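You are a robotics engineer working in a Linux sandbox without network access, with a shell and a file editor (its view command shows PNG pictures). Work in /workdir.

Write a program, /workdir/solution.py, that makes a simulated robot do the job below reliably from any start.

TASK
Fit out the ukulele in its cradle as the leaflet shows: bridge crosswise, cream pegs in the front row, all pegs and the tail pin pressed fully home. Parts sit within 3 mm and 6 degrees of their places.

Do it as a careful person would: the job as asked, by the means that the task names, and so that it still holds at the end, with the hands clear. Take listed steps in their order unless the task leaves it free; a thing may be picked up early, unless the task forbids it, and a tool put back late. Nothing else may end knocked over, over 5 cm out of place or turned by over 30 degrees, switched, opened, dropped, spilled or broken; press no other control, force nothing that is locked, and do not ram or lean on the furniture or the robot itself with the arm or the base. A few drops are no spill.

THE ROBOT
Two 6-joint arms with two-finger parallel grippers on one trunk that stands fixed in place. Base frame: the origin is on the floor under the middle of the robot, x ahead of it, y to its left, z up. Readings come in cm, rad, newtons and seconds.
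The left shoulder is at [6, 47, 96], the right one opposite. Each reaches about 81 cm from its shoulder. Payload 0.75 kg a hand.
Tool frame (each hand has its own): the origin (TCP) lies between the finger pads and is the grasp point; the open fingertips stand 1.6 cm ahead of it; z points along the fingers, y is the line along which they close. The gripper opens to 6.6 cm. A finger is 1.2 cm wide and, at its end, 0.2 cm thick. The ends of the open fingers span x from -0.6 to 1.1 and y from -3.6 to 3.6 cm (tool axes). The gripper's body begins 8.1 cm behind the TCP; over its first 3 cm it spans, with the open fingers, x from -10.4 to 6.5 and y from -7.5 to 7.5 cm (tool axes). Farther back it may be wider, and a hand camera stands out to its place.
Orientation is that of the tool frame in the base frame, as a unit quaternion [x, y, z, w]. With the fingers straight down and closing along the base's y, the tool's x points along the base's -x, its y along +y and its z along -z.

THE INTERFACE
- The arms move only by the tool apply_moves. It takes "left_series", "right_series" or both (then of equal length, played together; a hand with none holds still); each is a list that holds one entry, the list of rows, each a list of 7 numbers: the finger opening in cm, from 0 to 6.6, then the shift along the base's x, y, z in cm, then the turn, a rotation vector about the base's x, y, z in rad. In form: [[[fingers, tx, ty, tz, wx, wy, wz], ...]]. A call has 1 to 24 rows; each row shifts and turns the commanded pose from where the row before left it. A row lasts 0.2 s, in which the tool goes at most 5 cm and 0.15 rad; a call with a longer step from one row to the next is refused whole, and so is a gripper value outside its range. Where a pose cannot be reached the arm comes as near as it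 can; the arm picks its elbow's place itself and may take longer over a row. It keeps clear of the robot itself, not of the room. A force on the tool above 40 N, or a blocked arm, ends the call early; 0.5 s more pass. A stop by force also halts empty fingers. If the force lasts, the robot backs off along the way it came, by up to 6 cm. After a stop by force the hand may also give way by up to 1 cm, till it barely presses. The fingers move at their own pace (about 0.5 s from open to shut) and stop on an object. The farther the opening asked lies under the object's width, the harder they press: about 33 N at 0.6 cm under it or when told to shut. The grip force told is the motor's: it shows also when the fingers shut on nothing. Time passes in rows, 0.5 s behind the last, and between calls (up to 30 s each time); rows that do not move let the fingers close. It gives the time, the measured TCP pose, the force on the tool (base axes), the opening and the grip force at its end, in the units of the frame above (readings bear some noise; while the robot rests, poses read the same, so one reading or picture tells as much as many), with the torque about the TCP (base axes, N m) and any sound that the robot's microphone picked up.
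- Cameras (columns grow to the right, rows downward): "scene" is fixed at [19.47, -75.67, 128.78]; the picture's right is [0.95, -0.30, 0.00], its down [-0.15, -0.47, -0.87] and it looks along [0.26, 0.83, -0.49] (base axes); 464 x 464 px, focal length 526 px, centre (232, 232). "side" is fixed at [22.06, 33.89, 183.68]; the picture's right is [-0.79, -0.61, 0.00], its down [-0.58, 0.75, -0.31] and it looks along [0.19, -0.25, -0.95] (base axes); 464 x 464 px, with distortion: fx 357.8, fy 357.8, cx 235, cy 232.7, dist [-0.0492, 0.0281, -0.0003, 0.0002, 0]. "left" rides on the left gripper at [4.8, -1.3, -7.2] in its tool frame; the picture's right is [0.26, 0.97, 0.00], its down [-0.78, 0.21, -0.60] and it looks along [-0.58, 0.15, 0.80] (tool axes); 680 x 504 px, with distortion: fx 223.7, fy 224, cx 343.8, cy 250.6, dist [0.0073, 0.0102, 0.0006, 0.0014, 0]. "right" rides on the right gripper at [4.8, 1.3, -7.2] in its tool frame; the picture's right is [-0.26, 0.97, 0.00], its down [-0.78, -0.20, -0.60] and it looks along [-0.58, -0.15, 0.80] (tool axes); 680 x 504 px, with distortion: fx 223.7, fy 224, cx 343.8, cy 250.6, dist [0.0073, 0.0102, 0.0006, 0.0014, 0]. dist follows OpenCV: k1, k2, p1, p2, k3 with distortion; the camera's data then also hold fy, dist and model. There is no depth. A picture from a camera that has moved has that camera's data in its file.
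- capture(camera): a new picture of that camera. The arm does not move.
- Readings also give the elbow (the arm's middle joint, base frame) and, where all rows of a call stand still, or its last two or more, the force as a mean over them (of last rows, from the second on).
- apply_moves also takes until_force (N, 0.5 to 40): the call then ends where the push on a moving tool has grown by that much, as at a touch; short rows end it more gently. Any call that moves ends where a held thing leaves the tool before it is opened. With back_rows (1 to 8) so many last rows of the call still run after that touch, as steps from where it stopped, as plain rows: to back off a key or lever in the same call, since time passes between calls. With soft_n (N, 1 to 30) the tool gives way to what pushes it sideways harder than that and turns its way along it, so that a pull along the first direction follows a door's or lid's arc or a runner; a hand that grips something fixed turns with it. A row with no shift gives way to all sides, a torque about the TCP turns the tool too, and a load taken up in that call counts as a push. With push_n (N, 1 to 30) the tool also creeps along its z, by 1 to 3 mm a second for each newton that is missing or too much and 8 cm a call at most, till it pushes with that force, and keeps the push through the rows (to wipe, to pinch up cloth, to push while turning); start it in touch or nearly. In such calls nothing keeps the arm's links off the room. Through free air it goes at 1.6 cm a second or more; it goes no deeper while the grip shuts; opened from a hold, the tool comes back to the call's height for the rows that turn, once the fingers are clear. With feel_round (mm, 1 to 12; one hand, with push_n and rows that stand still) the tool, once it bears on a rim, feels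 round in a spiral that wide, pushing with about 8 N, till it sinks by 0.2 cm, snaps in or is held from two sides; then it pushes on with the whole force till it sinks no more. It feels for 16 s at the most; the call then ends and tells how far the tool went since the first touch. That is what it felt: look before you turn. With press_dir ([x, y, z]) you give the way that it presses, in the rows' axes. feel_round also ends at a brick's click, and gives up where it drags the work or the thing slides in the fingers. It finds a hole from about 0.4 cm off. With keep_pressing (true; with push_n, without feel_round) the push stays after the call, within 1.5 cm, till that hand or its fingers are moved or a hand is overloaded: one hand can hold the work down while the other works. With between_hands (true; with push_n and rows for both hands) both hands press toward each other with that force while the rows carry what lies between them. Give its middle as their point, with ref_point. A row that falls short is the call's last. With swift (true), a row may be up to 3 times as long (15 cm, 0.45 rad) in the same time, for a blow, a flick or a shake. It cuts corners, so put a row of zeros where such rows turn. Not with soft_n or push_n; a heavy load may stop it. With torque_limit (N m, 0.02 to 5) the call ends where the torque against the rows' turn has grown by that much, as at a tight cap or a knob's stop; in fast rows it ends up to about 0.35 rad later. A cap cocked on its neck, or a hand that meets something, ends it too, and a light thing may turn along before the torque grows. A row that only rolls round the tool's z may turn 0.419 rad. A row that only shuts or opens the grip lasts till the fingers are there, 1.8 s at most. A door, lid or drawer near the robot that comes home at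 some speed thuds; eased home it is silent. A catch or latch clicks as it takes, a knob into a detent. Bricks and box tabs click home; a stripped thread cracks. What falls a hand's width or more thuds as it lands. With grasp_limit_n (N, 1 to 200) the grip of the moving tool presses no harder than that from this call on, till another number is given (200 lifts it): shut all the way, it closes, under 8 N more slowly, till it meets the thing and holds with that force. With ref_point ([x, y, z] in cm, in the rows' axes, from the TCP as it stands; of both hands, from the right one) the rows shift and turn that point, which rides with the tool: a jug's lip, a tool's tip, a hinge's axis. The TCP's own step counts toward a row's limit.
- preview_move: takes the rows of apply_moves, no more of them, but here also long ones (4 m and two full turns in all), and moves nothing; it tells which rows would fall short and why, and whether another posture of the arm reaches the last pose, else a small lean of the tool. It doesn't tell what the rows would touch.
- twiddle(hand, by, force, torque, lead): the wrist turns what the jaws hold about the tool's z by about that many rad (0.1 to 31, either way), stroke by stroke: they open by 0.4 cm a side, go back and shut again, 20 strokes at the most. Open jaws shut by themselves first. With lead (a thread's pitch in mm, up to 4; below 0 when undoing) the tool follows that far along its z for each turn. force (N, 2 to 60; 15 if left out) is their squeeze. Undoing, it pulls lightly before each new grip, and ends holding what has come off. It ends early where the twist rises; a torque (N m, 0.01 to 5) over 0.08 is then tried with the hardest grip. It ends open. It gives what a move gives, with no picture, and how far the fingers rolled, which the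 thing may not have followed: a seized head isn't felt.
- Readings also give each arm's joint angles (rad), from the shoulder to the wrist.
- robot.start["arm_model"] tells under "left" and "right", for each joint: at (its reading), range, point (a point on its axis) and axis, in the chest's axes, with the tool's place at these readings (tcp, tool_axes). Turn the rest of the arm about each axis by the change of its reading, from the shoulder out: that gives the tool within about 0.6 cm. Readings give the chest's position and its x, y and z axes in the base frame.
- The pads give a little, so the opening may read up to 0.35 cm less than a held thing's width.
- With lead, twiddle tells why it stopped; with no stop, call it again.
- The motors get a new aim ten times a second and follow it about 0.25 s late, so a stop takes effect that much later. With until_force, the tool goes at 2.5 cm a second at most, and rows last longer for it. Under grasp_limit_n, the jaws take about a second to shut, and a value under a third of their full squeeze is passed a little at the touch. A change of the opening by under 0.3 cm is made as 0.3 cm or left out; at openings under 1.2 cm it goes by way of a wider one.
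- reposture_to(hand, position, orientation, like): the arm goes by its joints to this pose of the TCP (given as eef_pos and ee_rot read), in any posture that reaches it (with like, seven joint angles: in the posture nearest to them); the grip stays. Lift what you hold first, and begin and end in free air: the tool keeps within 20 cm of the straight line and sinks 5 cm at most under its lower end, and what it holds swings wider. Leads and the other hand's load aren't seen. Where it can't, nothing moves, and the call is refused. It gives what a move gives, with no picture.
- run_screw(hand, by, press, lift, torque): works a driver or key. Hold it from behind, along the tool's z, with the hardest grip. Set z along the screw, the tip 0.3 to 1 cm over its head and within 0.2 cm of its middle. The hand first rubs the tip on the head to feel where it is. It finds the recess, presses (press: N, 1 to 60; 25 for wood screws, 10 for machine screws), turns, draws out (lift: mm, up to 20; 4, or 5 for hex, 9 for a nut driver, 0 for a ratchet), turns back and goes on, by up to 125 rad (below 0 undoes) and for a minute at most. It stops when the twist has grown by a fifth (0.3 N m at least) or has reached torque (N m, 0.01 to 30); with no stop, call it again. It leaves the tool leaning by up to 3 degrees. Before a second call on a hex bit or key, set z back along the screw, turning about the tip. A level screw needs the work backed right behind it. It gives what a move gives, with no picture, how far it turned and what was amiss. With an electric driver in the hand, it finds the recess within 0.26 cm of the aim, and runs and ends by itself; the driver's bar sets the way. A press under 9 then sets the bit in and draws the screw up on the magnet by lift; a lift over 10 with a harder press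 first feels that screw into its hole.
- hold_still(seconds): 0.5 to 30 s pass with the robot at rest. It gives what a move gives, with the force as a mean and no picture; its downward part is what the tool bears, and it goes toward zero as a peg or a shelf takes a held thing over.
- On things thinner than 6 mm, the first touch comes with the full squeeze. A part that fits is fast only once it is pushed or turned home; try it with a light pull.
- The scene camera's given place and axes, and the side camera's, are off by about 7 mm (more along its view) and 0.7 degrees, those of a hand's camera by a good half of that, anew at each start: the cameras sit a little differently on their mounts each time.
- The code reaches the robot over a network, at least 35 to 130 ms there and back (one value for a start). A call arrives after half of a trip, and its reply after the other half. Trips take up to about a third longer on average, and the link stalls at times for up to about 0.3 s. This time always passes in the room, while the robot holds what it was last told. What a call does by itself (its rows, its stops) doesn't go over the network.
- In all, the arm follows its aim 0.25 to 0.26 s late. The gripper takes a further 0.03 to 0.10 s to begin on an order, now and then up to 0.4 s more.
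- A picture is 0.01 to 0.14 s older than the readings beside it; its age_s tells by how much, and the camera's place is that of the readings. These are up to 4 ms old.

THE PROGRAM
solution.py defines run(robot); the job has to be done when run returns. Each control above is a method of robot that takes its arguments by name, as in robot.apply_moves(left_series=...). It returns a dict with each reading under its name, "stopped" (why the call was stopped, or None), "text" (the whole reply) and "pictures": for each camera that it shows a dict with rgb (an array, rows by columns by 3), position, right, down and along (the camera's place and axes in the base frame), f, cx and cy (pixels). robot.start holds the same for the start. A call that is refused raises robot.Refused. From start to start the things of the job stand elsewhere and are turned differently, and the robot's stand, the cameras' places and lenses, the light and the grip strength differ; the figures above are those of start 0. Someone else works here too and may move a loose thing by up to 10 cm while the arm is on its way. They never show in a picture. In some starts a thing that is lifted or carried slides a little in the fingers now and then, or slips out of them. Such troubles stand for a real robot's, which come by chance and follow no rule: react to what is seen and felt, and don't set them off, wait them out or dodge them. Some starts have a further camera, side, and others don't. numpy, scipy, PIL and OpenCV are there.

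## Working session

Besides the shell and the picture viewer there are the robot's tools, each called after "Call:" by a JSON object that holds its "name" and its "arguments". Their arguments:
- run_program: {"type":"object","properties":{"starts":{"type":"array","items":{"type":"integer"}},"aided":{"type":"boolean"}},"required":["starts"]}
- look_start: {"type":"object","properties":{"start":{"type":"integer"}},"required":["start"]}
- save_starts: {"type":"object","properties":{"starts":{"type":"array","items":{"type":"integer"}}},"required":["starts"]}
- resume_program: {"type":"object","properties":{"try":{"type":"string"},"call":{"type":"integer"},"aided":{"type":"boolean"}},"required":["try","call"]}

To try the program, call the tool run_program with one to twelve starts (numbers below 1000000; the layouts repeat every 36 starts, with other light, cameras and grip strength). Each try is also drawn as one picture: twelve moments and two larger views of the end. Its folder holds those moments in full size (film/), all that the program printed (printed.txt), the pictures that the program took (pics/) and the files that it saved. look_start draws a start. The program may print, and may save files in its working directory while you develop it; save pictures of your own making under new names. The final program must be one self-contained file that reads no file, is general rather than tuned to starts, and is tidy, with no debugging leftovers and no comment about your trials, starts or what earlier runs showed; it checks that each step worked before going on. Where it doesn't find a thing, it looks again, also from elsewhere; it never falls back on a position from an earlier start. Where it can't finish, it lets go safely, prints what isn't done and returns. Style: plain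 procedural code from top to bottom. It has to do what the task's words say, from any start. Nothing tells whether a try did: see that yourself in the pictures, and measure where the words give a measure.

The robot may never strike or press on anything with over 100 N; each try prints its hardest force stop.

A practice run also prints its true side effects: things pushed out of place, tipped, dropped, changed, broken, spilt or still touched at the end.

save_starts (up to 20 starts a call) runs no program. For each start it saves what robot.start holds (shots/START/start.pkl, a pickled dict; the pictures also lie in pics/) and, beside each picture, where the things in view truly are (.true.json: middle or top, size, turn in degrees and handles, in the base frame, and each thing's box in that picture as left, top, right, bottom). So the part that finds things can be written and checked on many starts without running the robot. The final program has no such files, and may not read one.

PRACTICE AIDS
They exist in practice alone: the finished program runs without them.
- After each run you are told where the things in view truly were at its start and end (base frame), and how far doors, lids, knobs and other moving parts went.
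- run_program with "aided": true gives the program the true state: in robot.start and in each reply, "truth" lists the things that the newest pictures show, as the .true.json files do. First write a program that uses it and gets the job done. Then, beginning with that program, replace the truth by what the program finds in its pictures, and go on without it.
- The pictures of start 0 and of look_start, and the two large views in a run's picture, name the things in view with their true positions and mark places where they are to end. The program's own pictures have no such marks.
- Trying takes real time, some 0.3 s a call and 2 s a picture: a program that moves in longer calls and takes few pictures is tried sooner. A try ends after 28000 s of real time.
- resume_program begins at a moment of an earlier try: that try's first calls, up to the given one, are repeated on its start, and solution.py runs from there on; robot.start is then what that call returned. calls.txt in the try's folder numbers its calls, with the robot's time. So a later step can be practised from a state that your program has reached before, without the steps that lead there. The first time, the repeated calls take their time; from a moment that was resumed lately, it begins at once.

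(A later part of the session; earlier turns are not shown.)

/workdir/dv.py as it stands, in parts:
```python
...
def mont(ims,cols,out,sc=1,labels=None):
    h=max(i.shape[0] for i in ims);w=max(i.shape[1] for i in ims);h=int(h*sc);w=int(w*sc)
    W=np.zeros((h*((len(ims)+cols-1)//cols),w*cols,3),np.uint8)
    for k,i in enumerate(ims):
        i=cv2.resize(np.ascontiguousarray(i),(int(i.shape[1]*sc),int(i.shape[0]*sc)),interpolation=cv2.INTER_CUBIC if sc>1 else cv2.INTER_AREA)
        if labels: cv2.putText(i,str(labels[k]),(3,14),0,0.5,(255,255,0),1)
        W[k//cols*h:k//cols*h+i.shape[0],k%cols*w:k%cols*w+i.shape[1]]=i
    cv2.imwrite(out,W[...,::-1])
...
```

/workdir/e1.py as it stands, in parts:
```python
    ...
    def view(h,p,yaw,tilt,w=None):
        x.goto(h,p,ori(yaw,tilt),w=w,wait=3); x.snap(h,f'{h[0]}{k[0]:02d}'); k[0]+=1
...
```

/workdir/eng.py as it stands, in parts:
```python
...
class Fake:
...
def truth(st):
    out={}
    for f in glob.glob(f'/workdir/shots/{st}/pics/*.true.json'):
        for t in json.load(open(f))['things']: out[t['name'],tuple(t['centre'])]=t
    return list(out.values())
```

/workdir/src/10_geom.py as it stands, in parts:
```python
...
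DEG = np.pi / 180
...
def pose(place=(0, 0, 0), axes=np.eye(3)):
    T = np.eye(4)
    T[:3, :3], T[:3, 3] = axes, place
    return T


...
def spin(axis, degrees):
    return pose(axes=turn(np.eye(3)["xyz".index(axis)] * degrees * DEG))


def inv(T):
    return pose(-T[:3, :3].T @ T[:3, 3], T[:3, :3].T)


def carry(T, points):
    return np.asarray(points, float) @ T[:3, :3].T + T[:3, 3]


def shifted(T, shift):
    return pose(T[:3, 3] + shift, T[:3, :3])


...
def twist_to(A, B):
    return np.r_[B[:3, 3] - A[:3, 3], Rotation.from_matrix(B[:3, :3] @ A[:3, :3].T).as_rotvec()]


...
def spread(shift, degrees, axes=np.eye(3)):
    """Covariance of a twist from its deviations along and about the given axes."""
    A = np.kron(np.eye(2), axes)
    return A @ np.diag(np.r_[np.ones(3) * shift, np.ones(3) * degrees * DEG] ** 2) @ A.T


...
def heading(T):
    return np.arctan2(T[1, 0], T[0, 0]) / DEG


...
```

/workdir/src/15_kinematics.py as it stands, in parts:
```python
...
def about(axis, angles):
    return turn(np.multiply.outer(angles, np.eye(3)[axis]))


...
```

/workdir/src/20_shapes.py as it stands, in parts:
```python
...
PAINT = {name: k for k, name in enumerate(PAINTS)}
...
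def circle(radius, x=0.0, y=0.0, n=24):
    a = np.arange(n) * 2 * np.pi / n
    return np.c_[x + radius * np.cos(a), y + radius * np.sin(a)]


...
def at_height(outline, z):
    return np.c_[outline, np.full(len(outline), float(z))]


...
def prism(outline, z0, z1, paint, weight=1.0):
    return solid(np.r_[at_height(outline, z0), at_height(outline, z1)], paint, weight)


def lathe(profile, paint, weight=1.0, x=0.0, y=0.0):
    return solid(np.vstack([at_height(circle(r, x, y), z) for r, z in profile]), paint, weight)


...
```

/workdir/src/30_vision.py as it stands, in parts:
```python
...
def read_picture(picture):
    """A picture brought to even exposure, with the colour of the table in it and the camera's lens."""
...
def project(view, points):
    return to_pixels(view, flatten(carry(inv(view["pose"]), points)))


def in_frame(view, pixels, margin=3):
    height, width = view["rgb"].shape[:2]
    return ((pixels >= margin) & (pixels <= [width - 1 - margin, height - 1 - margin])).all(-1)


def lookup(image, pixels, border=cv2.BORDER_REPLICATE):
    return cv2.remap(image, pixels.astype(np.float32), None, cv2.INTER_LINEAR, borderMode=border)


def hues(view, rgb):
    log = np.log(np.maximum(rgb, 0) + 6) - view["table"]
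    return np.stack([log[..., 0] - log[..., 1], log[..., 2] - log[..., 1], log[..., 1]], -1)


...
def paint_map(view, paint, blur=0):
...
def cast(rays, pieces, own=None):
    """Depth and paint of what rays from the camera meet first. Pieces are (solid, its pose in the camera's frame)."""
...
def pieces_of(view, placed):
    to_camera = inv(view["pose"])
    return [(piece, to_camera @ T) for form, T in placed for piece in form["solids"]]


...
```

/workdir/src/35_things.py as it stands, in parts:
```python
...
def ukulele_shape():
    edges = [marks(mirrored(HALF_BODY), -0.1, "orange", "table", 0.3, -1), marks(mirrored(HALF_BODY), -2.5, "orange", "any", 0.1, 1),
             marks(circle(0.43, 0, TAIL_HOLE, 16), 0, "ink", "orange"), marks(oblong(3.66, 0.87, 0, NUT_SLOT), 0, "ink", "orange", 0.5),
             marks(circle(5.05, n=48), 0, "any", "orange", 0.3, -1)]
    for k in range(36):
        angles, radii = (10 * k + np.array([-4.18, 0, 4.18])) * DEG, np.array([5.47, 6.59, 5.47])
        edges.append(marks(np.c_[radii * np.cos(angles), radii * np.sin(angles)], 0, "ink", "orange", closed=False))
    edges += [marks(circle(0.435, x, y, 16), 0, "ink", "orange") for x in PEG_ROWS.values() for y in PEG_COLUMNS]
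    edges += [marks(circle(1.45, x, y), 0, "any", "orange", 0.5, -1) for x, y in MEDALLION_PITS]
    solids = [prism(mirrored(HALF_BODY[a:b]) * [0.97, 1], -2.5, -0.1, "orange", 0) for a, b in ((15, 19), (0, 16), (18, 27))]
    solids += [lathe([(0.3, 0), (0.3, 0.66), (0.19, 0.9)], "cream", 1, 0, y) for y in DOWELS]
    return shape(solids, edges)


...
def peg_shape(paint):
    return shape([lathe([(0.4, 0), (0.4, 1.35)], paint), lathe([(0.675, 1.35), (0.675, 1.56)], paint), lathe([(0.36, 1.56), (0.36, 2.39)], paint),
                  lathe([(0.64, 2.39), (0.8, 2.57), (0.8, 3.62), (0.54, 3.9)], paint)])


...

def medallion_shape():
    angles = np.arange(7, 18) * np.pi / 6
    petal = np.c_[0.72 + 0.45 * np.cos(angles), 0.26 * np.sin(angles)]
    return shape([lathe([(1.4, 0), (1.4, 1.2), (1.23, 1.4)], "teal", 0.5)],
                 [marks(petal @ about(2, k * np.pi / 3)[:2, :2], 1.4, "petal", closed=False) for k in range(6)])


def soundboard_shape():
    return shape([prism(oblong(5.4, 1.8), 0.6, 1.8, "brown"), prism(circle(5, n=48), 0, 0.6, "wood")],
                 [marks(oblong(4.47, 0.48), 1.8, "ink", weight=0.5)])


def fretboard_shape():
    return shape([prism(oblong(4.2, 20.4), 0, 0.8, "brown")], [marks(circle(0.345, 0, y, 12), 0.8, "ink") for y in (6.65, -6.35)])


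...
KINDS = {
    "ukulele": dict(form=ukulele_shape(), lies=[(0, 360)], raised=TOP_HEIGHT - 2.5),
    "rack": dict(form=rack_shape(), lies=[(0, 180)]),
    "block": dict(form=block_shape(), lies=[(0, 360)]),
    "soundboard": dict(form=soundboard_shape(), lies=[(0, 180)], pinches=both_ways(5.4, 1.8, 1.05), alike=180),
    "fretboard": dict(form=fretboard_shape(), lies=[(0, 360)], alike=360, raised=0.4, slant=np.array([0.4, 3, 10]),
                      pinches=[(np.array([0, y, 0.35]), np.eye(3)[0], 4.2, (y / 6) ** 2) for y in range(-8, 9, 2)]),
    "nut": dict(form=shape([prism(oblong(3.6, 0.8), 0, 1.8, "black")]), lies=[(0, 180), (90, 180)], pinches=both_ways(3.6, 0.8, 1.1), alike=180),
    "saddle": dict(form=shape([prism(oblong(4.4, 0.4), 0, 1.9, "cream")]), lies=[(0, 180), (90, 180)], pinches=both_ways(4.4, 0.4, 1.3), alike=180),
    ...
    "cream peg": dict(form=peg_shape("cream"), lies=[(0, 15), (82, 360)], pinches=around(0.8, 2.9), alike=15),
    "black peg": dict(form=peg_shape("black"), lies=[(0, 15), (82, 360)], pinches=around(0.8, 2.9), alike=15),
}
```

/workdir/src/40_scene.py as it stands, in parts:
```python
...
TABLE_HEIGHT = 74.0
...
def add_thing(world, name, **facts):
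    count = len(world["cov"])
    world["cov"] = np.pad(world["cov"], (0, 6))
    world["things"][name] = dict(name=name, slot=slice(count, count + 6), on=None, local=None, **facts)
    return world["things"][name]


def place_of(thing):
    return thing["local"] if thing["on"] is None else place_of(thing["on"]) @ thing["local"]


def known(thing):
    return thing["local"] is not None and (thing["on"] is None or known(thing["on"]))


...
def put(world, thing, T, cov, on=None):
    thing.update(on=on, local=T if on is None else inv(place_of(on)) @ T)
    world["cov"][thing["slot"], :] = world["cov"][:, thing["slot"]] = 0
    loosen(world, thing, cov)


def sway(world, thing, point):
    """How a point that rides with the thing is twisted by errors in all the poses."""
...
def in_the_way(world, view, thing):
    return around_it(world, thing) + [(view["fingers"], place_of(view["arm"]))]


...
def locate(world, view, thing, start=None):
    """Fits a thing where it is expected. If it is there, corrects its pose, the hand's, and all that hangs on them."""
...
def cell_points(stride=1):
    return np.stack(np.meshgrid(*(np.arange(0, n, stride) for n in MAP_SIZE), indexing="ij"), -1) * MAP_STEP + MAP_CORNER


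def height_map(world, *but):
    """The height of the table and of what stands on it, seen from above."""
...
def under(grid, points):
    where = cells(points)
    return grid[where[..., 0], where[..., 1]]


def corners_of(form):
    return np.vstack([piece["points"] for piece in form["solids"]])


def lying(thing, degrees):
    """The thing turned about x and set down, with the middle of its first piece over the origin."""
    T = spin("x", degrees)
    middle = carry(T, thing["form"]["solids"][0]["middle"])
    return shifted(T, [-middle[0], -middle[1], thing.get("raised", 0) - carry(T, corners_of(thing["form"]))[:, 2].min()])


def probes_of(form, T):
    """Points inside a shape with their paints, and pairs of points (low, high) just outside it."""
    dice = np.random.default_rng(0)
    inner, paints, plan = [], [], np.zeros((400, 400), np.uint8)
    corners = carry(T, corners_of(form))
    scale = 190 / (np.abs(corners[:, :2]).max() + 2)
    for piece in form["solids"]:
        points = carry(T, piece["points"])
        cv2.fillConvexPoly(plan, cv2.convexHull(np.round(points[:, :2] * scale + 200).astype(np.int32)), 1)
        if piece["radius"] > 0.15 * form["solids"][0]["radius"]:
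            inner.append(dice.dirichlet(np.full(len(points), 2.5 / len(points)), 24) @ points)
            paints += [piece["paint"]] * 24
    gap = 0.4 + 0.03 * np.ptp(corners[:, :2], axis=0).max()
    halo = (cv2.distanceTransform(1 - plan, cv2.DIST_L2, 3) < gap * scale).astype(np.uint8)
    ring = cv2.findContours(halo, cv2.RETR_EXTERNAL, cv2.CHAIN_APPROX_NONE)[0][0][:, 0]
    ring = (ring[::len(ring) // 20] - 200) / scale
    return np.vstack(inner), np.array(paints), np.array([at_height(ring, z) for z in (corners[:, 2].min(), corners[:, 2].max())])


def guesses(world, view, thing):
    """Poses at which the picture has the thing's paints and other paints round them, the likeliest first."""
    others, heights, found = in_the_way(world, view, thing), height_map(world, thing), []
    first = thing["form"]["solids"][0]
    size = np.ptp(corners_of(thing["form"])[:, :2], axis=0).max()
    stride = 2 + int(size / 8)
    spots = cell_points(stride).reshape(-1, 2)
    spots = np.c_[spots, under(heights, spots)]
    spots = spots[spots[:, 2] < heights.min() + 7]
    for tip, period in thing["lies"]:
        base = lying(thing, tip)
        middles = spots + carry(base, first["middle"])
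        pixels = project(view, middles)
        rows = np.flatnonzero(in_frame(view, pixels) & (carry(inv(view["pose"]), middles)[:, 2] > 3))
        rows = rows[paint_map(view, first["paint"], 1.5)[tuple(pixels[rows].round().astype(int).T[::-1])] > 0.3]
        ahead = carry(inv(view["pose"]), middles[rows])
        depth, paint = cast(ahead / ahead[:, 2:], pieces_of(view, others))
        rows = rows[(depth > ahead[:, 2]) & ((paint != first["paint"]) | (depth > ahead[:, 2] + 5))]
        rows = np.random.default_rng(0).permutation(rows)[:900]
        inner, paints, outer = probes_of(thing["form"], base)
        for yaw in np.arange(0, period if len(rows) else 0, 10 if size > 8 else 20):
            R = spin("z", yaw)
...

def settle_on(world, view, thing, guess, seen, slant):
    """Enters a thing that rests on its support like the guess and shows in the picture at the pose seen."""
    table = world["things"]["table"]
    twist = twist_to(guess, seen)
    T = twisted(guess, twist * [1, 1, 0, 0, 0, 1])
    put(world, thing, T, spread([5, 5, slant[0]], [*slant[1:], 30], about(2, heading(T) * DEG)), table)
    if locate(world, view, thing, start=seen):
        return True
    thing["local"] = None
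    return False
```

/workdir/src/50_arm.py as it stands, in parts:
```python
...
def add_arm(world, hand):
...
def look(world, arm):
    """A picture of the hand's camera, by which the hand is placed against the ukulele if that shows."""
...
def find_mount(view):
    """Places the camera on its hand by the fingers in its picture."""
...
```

View /workdir/v/a.png

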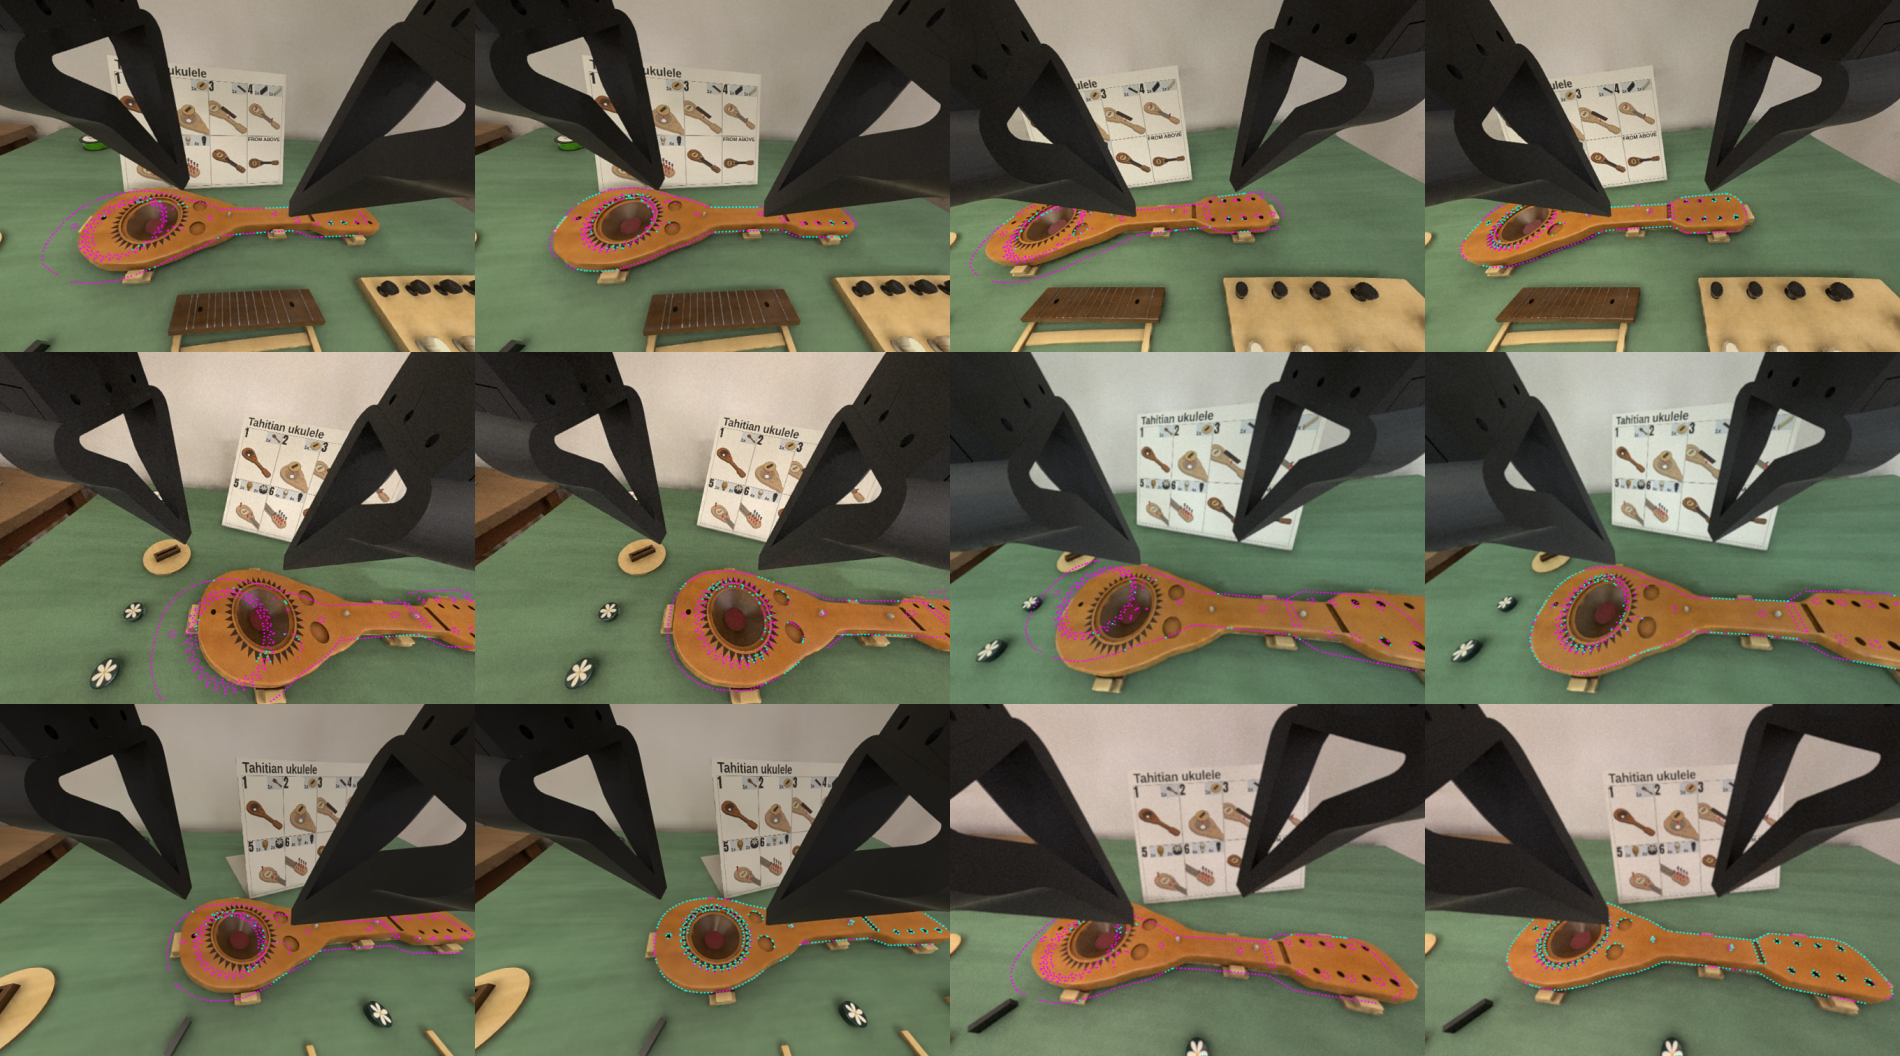

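```bash
cd /workdir && cat > t4.py <<'E'
from eng import *
ims=[]
for st,k,px in ((0,0,(375,372)),(0,3,(80,378)),(0,7,(70,318)),(31,0,(357,405)),(31,3,(75,388)),(31,7,(75,320))):
    start,out=pickle.load(open(f'runs/010_start{st}/survey.pkl','rb'))
    p=out[k][3]; v=read_picture(p); x,y=679-px[0],503-px[1]
    c=v['rgb'][y-25:y+25,x-35:x+35]; h=hues(v,cv2.GaussianBlur(c,(0,0),.7)); m=(h[...,0]>0.1)&(h[...,2]<0)
    m=cv2.erode(m.astype(np.uint8),np.ones((3,3)))>0
    print(st,k,m.sum(),np.percentile(h[m],[5,50,95],axis=0).T.round(2).tolist() if m.any() else '')
    ims.append(c[::-1,::-1].clip(0,255).astype(np.uint8))
d=pickle.load(open('runs/006_start15/data.pkl','rb')); print(type(d), len(d), d[0].keys() if isinstance(d[0],dict) else type(d[0]))
mont(ims,6,'v/a.png',4)
E
python3 t4.py; grep -n "data.pkl" m8.py | head -3; head -c 900 m8.py
```

```text
0 0 158 [[0.18, 0.22, 0.24], [0.15, 0.19, 0.2], [-0.68, -0.56, -0.52]]
0 3 244 [[0.2, 0.24, 0.26], [0.11, 0.15, 0.19], [-0.98, -0.82, -0.75]]
0 7 217 [[0.2, 0.27, 0.37], [-0.25, -0.18, 0.17], [-0.91, -0.66, -0.35]]
31 0 206 [[0.18, 0.23, 0.26], [0.13, 0.19, 0.21], [-0.64, -0.58, -0.54]]
31 3 324 [[0.18, 0.23, 0.27], [0.11, 0.17, 0.2], [-0.71, -0.58, -0.51]]
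31 7 116 [[0.17, 0.21, 0.23], [0.16, 0.2, 0.22], [-0.47, -0.36, -0.31]]
__name__='x'
exec(open('/workdir/m6.py').read().replace("print(n,r.x,r.fun.round(1))","pass").replace("(p['xb'],0,p['zt'])","(p['xb'],0,p['zb'])").replace("(p['xb'],p['th'],p['zt'])","(p['xb'],p['th'],p['zb'])"))
P=pickle.load(open('/tmp/fing.pkl','rb')); P['zb']=P['zt']
items=[dict(view=V[k],T=np.eye(4),cov=spread(.001,.001),h=d[k]['hand'],w=d[k]['read'][d[k]['hand']+'_width']) for k in V if k not in('l23','r46')]
P=ba(build,P,[k for k in P if k not in ('ye','l0','l2','l4')],items,reaches=(3,2,2),psig=.3)
pickle.dump(P,open('/tmp/fing2.pkl','wb'))
so=[]
for s in(-1,1):
    a,b=finger(P,s,6.6); so+=[solid(a,'black',1),solid(b,'black',0)]
F=shape(so); out=[];ims=[]
for n in range(40):
    st=pickle.load(open(f'shots/{n}/start.pkl','rb'))
    for h in('left','right'):
        v=vw(st['pictures'][h]); T=pose(st[h+'_eef_pos'],Rotation.from_quat(st[h+'_ee_rot']).as_matrix()); given=twist_to(mTraceback (most recent call last):
  File "/workdir/t4.py", line 10, in <module>
    d=pickle.load(open('runs/006_start15/data.pkl','rb')); print(type(d), len(d), d[0].keys() if isinstance(d[0],dict) else type(d[0]))
                                                                                                            ~^^^
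KeyError: 0
```

View /workdir/v/a.png

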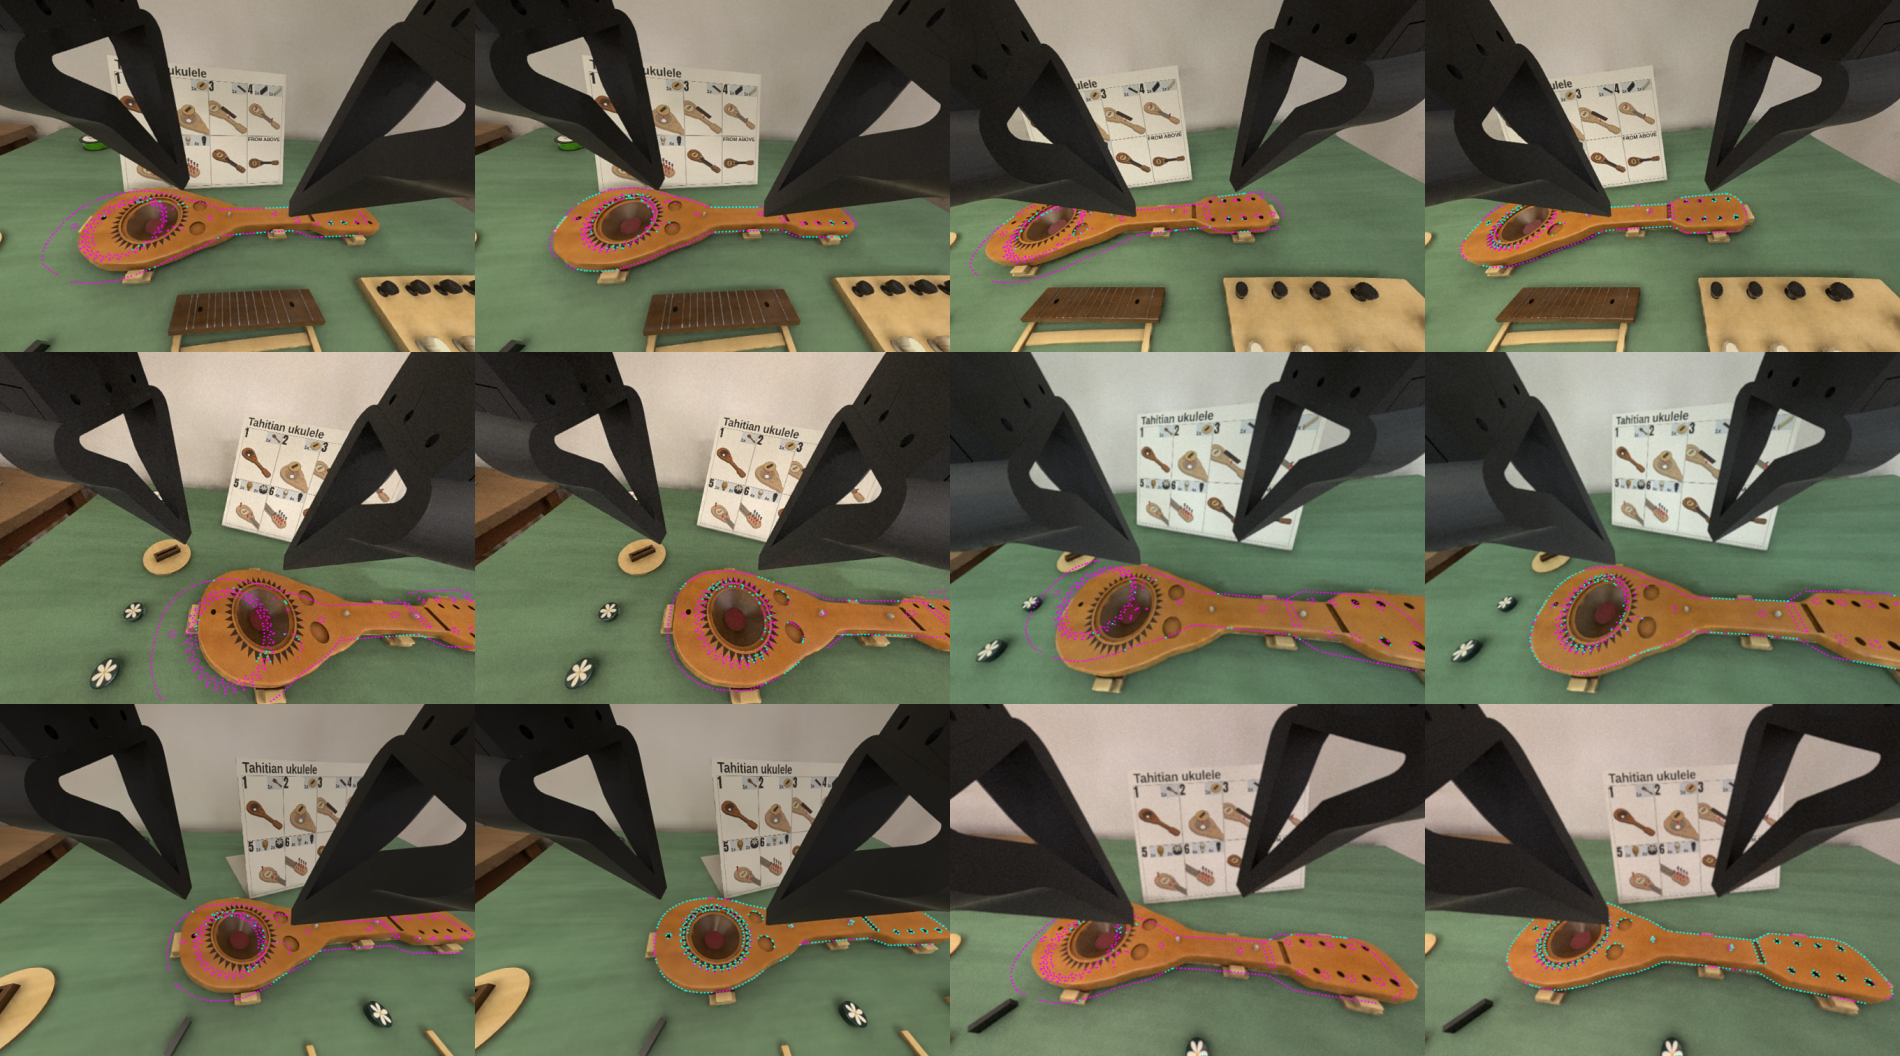

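```bash
cd /workdir && python3 - <<'E'
import re
s=open('src/20_shapes.py').read()
s=s.replace('''    "ink":''','''    "ebony": [(0.10, 0.45), (0.03, 0.50), (-4.00, -0.28)],
    "ink":''')
open('src/20_shapes.py','w').write(s)
s=open('src/35_things.py').read()
s=s.replace('0, 1.8, "black")]), lies','0, 1.8, "ebony")]), lies').replace('peg_shape("black")','peg_shape("ebony")')
s=s.replace('''    solids += [lathe([(0.3, 0), (0.3, 0.66)''','''    solids += [prism(circle(4.6), -1, -0.09, "ink", 0)] + [lathe([(0.3, 0), (0.3, 0.66)''')
open('src/35_things.py','w').write(s)
s=open('src/40_scene.py').read()
a=s.index('def probes_of'); b=s.index('def settle_on')
s=s[:a]+'''def probes_of(form, T):
    """Points on top of a shape with their paints, and points just outside it at its foot and at its top."""
    corners, dice = carry(T, corners_of(form)), np.random.default_rng(0)
    gap = 0.5 + 0.03 * np.ptp(corners[:, :2], axis=0).max()
    points = dice.uniform(corners[:, :2].min(0) - gap, corners[:, :2].max(0) + gap, (900, 2))
    above = pose([0, 0, 500], about(0, np.pi))
    depth, paints = cast(np.c_[points * [1, -1] / 500, np.ones(len(points))], pieces_of(dict(pose=above), [(form, T)]))
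    on = np.isfinite(depth)
    away = np.linalg.norm(points[:, None] - points[on], axis=-1).min(1)
    ring = points[(away > 0.6 * gap) & (away < 1.2 * gap)][:40]
    return np.c_[points, 500 - depth][on][:60], paints[on][:60], [at_height(ring, z) for z in (corners[:, 2].min(), corners[:, 2].max())]


def table_in(view):
    """The part of the picture that the table takes up, with all that stands on it."""
    green = cv2.morphologyEx((paint_map(view, PAINT["table"]) > 0.5).astype(np.uint8), cv2.MORPH_OPEN, np.ones((7, 7)))
    _, labels, stats, _ = cv2.connectedComponentsWithStats(green)
    wide = cv2.findNonZero(green * (stats[:, cv2.CC_STAT_AREA] > 2000)[labels].astype(np.uint8))
    return green if wide is None else cv2.fillConvexPoly(green * 0, cv2.convexHull(wide), 1)


def guesses(world, view, thing):
    """Poses at which the picture has the thing's paints and other paints round them, the likeliest first."""
    others, heights, found = in_the_way(world, view, thing), height_map(world, thing), []
    first = thing["form"]["solids"][0]
    size = np.ptp(corners_of(thing["form"])[:, :2], axis=0).max()
    spots = cell_points(2 + int(size / 12)).reshape(-1, 2)
    spots = np.c_[spots, under(heights, spots)]
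    spots = spots[spots[:, 2] < heights.min() + (7 if thing.get("handled") else 1)]
    shows = table_in(view) * paint_map(view, first["paint"], 1.5) > 0.3
    for tip, period in thing["lies"]:
        base = lying(thing, tip)
        middles = spots + carry(base, first["middle"])
        pixels, ahead = project(view, middles), carry(inv(view["pose"]), middles)
        rows = np.flatnonzero(in_frame(view, pixels) & (ahead[:, 2] > 3) & (np.linalg.norm(ahead, axis=1) < 45 + size))
        rows = rows[shows[tuple(pixels[rows].round().astype(int).T[::-1])]]
        depth, paint = cast(ahead[rows] / ahead[rows, 2:], pieces_of(view, others))
        rows = rows[(depth > ahead[rows, 2]) & ((paint != first["paint"]) | (depth > ahead[rows, 2] + 5))]
        rows = np.random.default_rng(0).permutation(rows)[:900]
        inner, paints, outer = probes_of(thing["form"], base)
        for yaw in np.arange(0, period if len(rows) else 0, np.clip(300 / size, 5, 20)):
            R = spin("z", yaw)
            inside = project(view, spots[rows, None] + carry(R, inner))
            outside = [project(view, spots[rows, None] + carry(R, ring)) for ring in outer]
            score = sum(lookup(paint_map(view, p), inside[:, paints == p], cv2.BORDER_CONSTANT).sum(1) for p in set(paints)) / len(paints)
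            score -= np.minimum(*(lookup(paint_map(view, np.bincount(paints).argmax()), ring) for ring in outside)).mean(1)
            found += [(score[k], shifted(R @ base, spots[rows[k]])) for k in np.argsort(-score)[:12]]
    best = []
    for score, T in sorted(found, key=lambda pair: -pair[0]):
        apart = (twist_to(T, other) for other in best)
        if score > 0.2 and len(best) < 5 and all(np.linalg.norm(d[:3]) > 1 + size / 25 or np.linalg.norm(d[3:]) > 0.7 for d in apart):
            best.append(T)
    return best


def search(world, view, thing):
    """Looks for a thing anywhere in the picture."""
    table, best = world["things"]["table"], None
    slant = thing.get("slant", np.array([0.02, 0.2, 0.2]))
    rough = 0.4 + np.ptp(corners_of(thing["form"])) / 40
    for T in guesses(world, view, thing):
        camera = sway(world, table, T[:3, 3]) - sway(world, view["arm"], T[:3, 3])
        cov = spread([rough, rough, slant[0]], [*slant[1:], 10], about(2, heading(T) * DEG)) + camera @ world["cov"] @ camera.T
        found = fit(view, thing["form"], T, cov, in_the_way(world, view, thing))
        found["worth"] = found["share"] * min(found["count"], 40) ** 0.5
        if found["worth"] > 3.6 and (best is None or found["worth"] > best["worth"]):
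            best, guess = found, T
    return best is not None and settle_on(world, view, thing, guess, best["pose"], slant)


'''+s[b:]
open('src/40_scene.py','w').write(s)
E
cat > t2.py <<'E'
from eng import *
_fit=fit
def fit(*a,**k):
    global last
    last=_fit(*a,**k); return last
for st in map(int,sys.argv[1:]):
    start,out=pickle.load(open(f'runs/010_start{st}/survey.pkl','rb'))
    robot=Fake(start)
    world=dict(robot=robot,things={},cov=np.zeros((0,0)))
    put(world,add_thing(world,'table'),pose([50,0,TABLE_HEIGHT]),spread([0,0,.5],0))
    world['arms']=[add_arm(world,h) for h in('left','right')]
    for n in ('ukulele','rack','block','soundboard','fretboard','nut'): add_thing(world,n,**KINDS[n])
    for n in ('medallion 1','medallion 2'): add_thing(world,n,**KINDS['medallion'])
    print('START',st,[(t['name'][-5:],t['centre'][:2],t['yaw']+90) for t in truth(st) if 'peg' not in t['name']])
    for k in (2,3,0,1,6,7,4):
        h,q,w,p=out[k]; arm=world['things'][h]; arm['width']=w; robot.next=p
        t0=time.time(); v=look(world,arm)
        fm=find_mount(v) if k in(2,6) else None
        if fm: v['placed']=locate(world,v,world['things']['ukulele'])
        s=f'{k} {v["placed"]} {fm} '
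        for n,t in world['things'].items():
            if 'form' not in t: continue
            if not known(t): r=search(world,v,t); w='S'
            elif n!='ukulele': r=locate(world,v,t); w='l'
            else: continue
            if r: s+=f' {w}:{n[:3]} {last["share"]:.2f}/{last["count"]}'
        print(s,'t %.1f'%(time.time()-t0))
    print([(n[:3],place_of(t)[:3,3].round(1).tolist(),round(heading(place_of(t)))) for n,t in world['things'].items() if 'form' in t and known(t)])
E
python3 t2.py 0 31 12 26
```

```text
START 0 [('board', [57.1, 50.2], 114.0), ('addle', [44.0, 43.5], 0.0), ('g nut', [44.7, 30.6], -29.0), ('board', [46.8, 6.0], -2.0), ('llion', [38.5, 27.2], 224.0), ('llion', [40.4, 20.6], 245.0), ('l pin', [44.7, -35.5], 0.0)]Traceback (most recent call last):
  File "/workdir/t2.py", line 26, in <module>
    if r: s+=f' {w}:{n[:3]} {last["share"]:.2f}/{last["count"]}'
                             ^^^^
NameError: name 'last' is not defined. Did you mean: 'cast'?
```

```bash
cd /workdir && sed -i 's/^for st in map/import eng; eng.fit=fit\nfor st in map/' t2.py && python3 t2.py 0 31 12 26
```

```text
START 0 [('board', [57.1, 50.2], 114.0), ('addle', [44.0, 43.5], 0.0), ('g nut', [44.7, 30.6], -29.0), ('board', [46.8, 6.0], -2.0), ('llion', [38.5, 27.2], 224.0), ('llion', [40.4, 20.6], 245.0), ('l pin', [44.7, -35.5], 0.0)]
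2 False True  S:uku 0.78/562 S:rac 0.91/106 S:fre 0.97/225 t 4.0
3 True None  l:rac 0.87/109 l:fre 0.99/170 S:med 0.85/106 t 1.7
0 True None  S:blo 1.00/143 S:sou 0.95/65 l:fre 0.99/183 l:med 0.67/60 S:med 0.91/87 t 1.5
1 True None  l:sou 0.66/141 t 0.5
6 True True  l:rac 0.88/146 l:sou 0.83/10 l:fre 0.99/208 t 0.7
7 True None  l:rac 0.91/237 l:blo 0.84/67 l:fre 0.98/123 l:med 0.86/84 l:med 0.85/69 t 0.5
4 True None  l:rac 0.94/243 l:fre 0.85/64 t 0.4
[('uku', [61.0, 22.9, 77.8], 1), ('rac', [45.2, -25.3, 74.0], 0), ('blo', [43.8, 40.8, 74.0], 1), ('sou', [57.0, 50.8, 74.0], -8), ('fre', [46.9, 6.3, 74.7], -1), ('med', [38.4, 27.4, 74.0], 14), ('med', [40.4, 20.8, 74.0], 36)]
START 31 [('board', [64.5, 21.9], 128.0), ('addle', [34.0, 23.5], 0.0), ('g nut', [40.6, 30.8], 92.0), ('board', [34.8, -2.3], 18.0), ('llion', [52.0, 23.8], -58.0), ('llion', [44.8, 23.9], 267.0), ('l pin', [34.7, -55.5], 0.0), (' body', [51.0, -15.7], 0.0)]
2 False True  S:uku 0.87/763 S:sou 0.85/101 S:fre 0.83/104 S:med 0.86/102 S:med 0.99/77 t 3.9
3 True None  S:blo 0.99/166 S:nut 0.72/41 l:med 0.96/46 l:med 0.96/45 t 2.0
0 True None  l:blo 1.00/62 l:sou 0.69/25 l:nut 0.88/29 l:med 0.90/38 l:med 0.90/38 t 0.6
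1 False None  l:sou 0.94/133 t 0.7
6 False True  l:fre 0.62/25 t 0.9
7 True None  l:blo 0.91/165 l:sou 0.67/14 l:nut 0.67/26 l:med 0.85/30 l:med 0.83/29 t 0.8
4 True None  S:rac 0.97/204 t 0.8
[('uku', [51.6, 2.6, 77.8], -1), ('rac', [34.8, -45.3, 74.0], 179), ('blo', [34.7, 20.8, 74.0], -1), ('sou', [65.3, 21.9, 74.0], 128), ('fre', [73.1, 49.5, 74.2], 90), ('nut', [41.5, 31.0, 74.0], 92), ('med', [45.6, 24.0, 74.0], -3), ('med', [45.6, 24.0, 74.0], -3)]
START 12 [('board', [49.8, 39.8], 7.0), ('addle', [39.0, 28.5], 0.0), ('g nut', [44.1, 16.9], -37.0), ('board', [34.3, -8.7], 0.0), ('llion', [33.4, 15.9], 22.0), ('llion', [43.4, -11.3], 69.0), ('l pin', [39.7, -50.5], 0.0), (' body', [56.0, -10.7], 0.0)]
2 False True  S:uku 0.89/612 S:sou 0.70/81 S:med 0.92/97 S:med 0.95/63 t 3.3
3 True None  S:blo 0.96/210 l:sou 0.64/96 S:fre 0.81/170 l:med 0.94/16 l:med 0.86/13 t 2.2
0 True None  l:blo 0.94/162 l:sou 0.56/86 S:nut 0.88/35 t 0.9
1 True None  l:sou 0.56/97 t 0.3
6 False True  l:sou 0.87/13 t 0.6
7 True None  l:blo 0.79/130 l:fre 0.74/144 l:med 0.94/42 l:med 0.92/41 t 0.7
4 True None  S:rac 1.00/276 l:med 0.84/51 l:med 0.84/51 t 0.8
[('uku', [55.8, 7.1, 78.0], 0), ('rac', [39.4, -40.9, 74.2], 0), ('blo', [38.8, 25.2, 74.2], 0), ('sou', [49.8, 39.9, 74.2], -4), ('fre', [34.2, -9.2, 74.8], -1), ('nut', [42.2, 55.4, 74.2], -178), ('med', [43.2, -11.7, 74.2], 38), ('med', [43.2, -11.7, 74.2], -22)]
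START 26 [('board', [63.4, 32.5], 25.0), ('addle', [39.0, 28.5], 0.0), ('g nut', [38.4, 9.3], 16.0), ('board', [34.9, -12.4], 2.0), ('llion', [52.7, 43.1], 221.0), ('llion', [37.4, 3.2], 11.0), ('l pin', [39.7, -50.5], 0.0), (' body', [56.0, -10.7], 0.0)]
2 False True  S:uku 0.87/631 S:sou 0.83/117 S:fre 0.62/64 t 3.3
3 True None  S:rac 0.58/79 l:sou 0.67/54 l:fre 0.59/30 S:nut 0.76/31 S:med 0.77/64 S:med 0.81/39 t 1.7
0 True None  l:sou 0.93/98 l:fre 0.54/22 l:nut 0.69/27 l:med 0.87/26 l:med 0.90/27 t 0.5
1 True None  l:sou 0.86/129 l:fre 0.54/38 l:med 0.98/60 l:med 0.99/60 t 0.5
6 False True  t 0.8
7 True None  t 0.8
4 True None  S:blo 0.61/86 t 0.7
[('uku', [56.4, 7.5, 77.7], 0), ('rac', [37.6, 32.7, 73.9], 180), ('blo', [39.6, -31.0, 73.9], 89), ('sou', [64.3, 32.7, 73.9], 26), ('fre', [75.1, 57.7, 73.7], -89), ('nut', [38.8, 9.4, 73.9], 13), ('med', [53.4, 43.4, 73.9], 11), ('med', [53.4, 43.4, 73.9], 11)]
```

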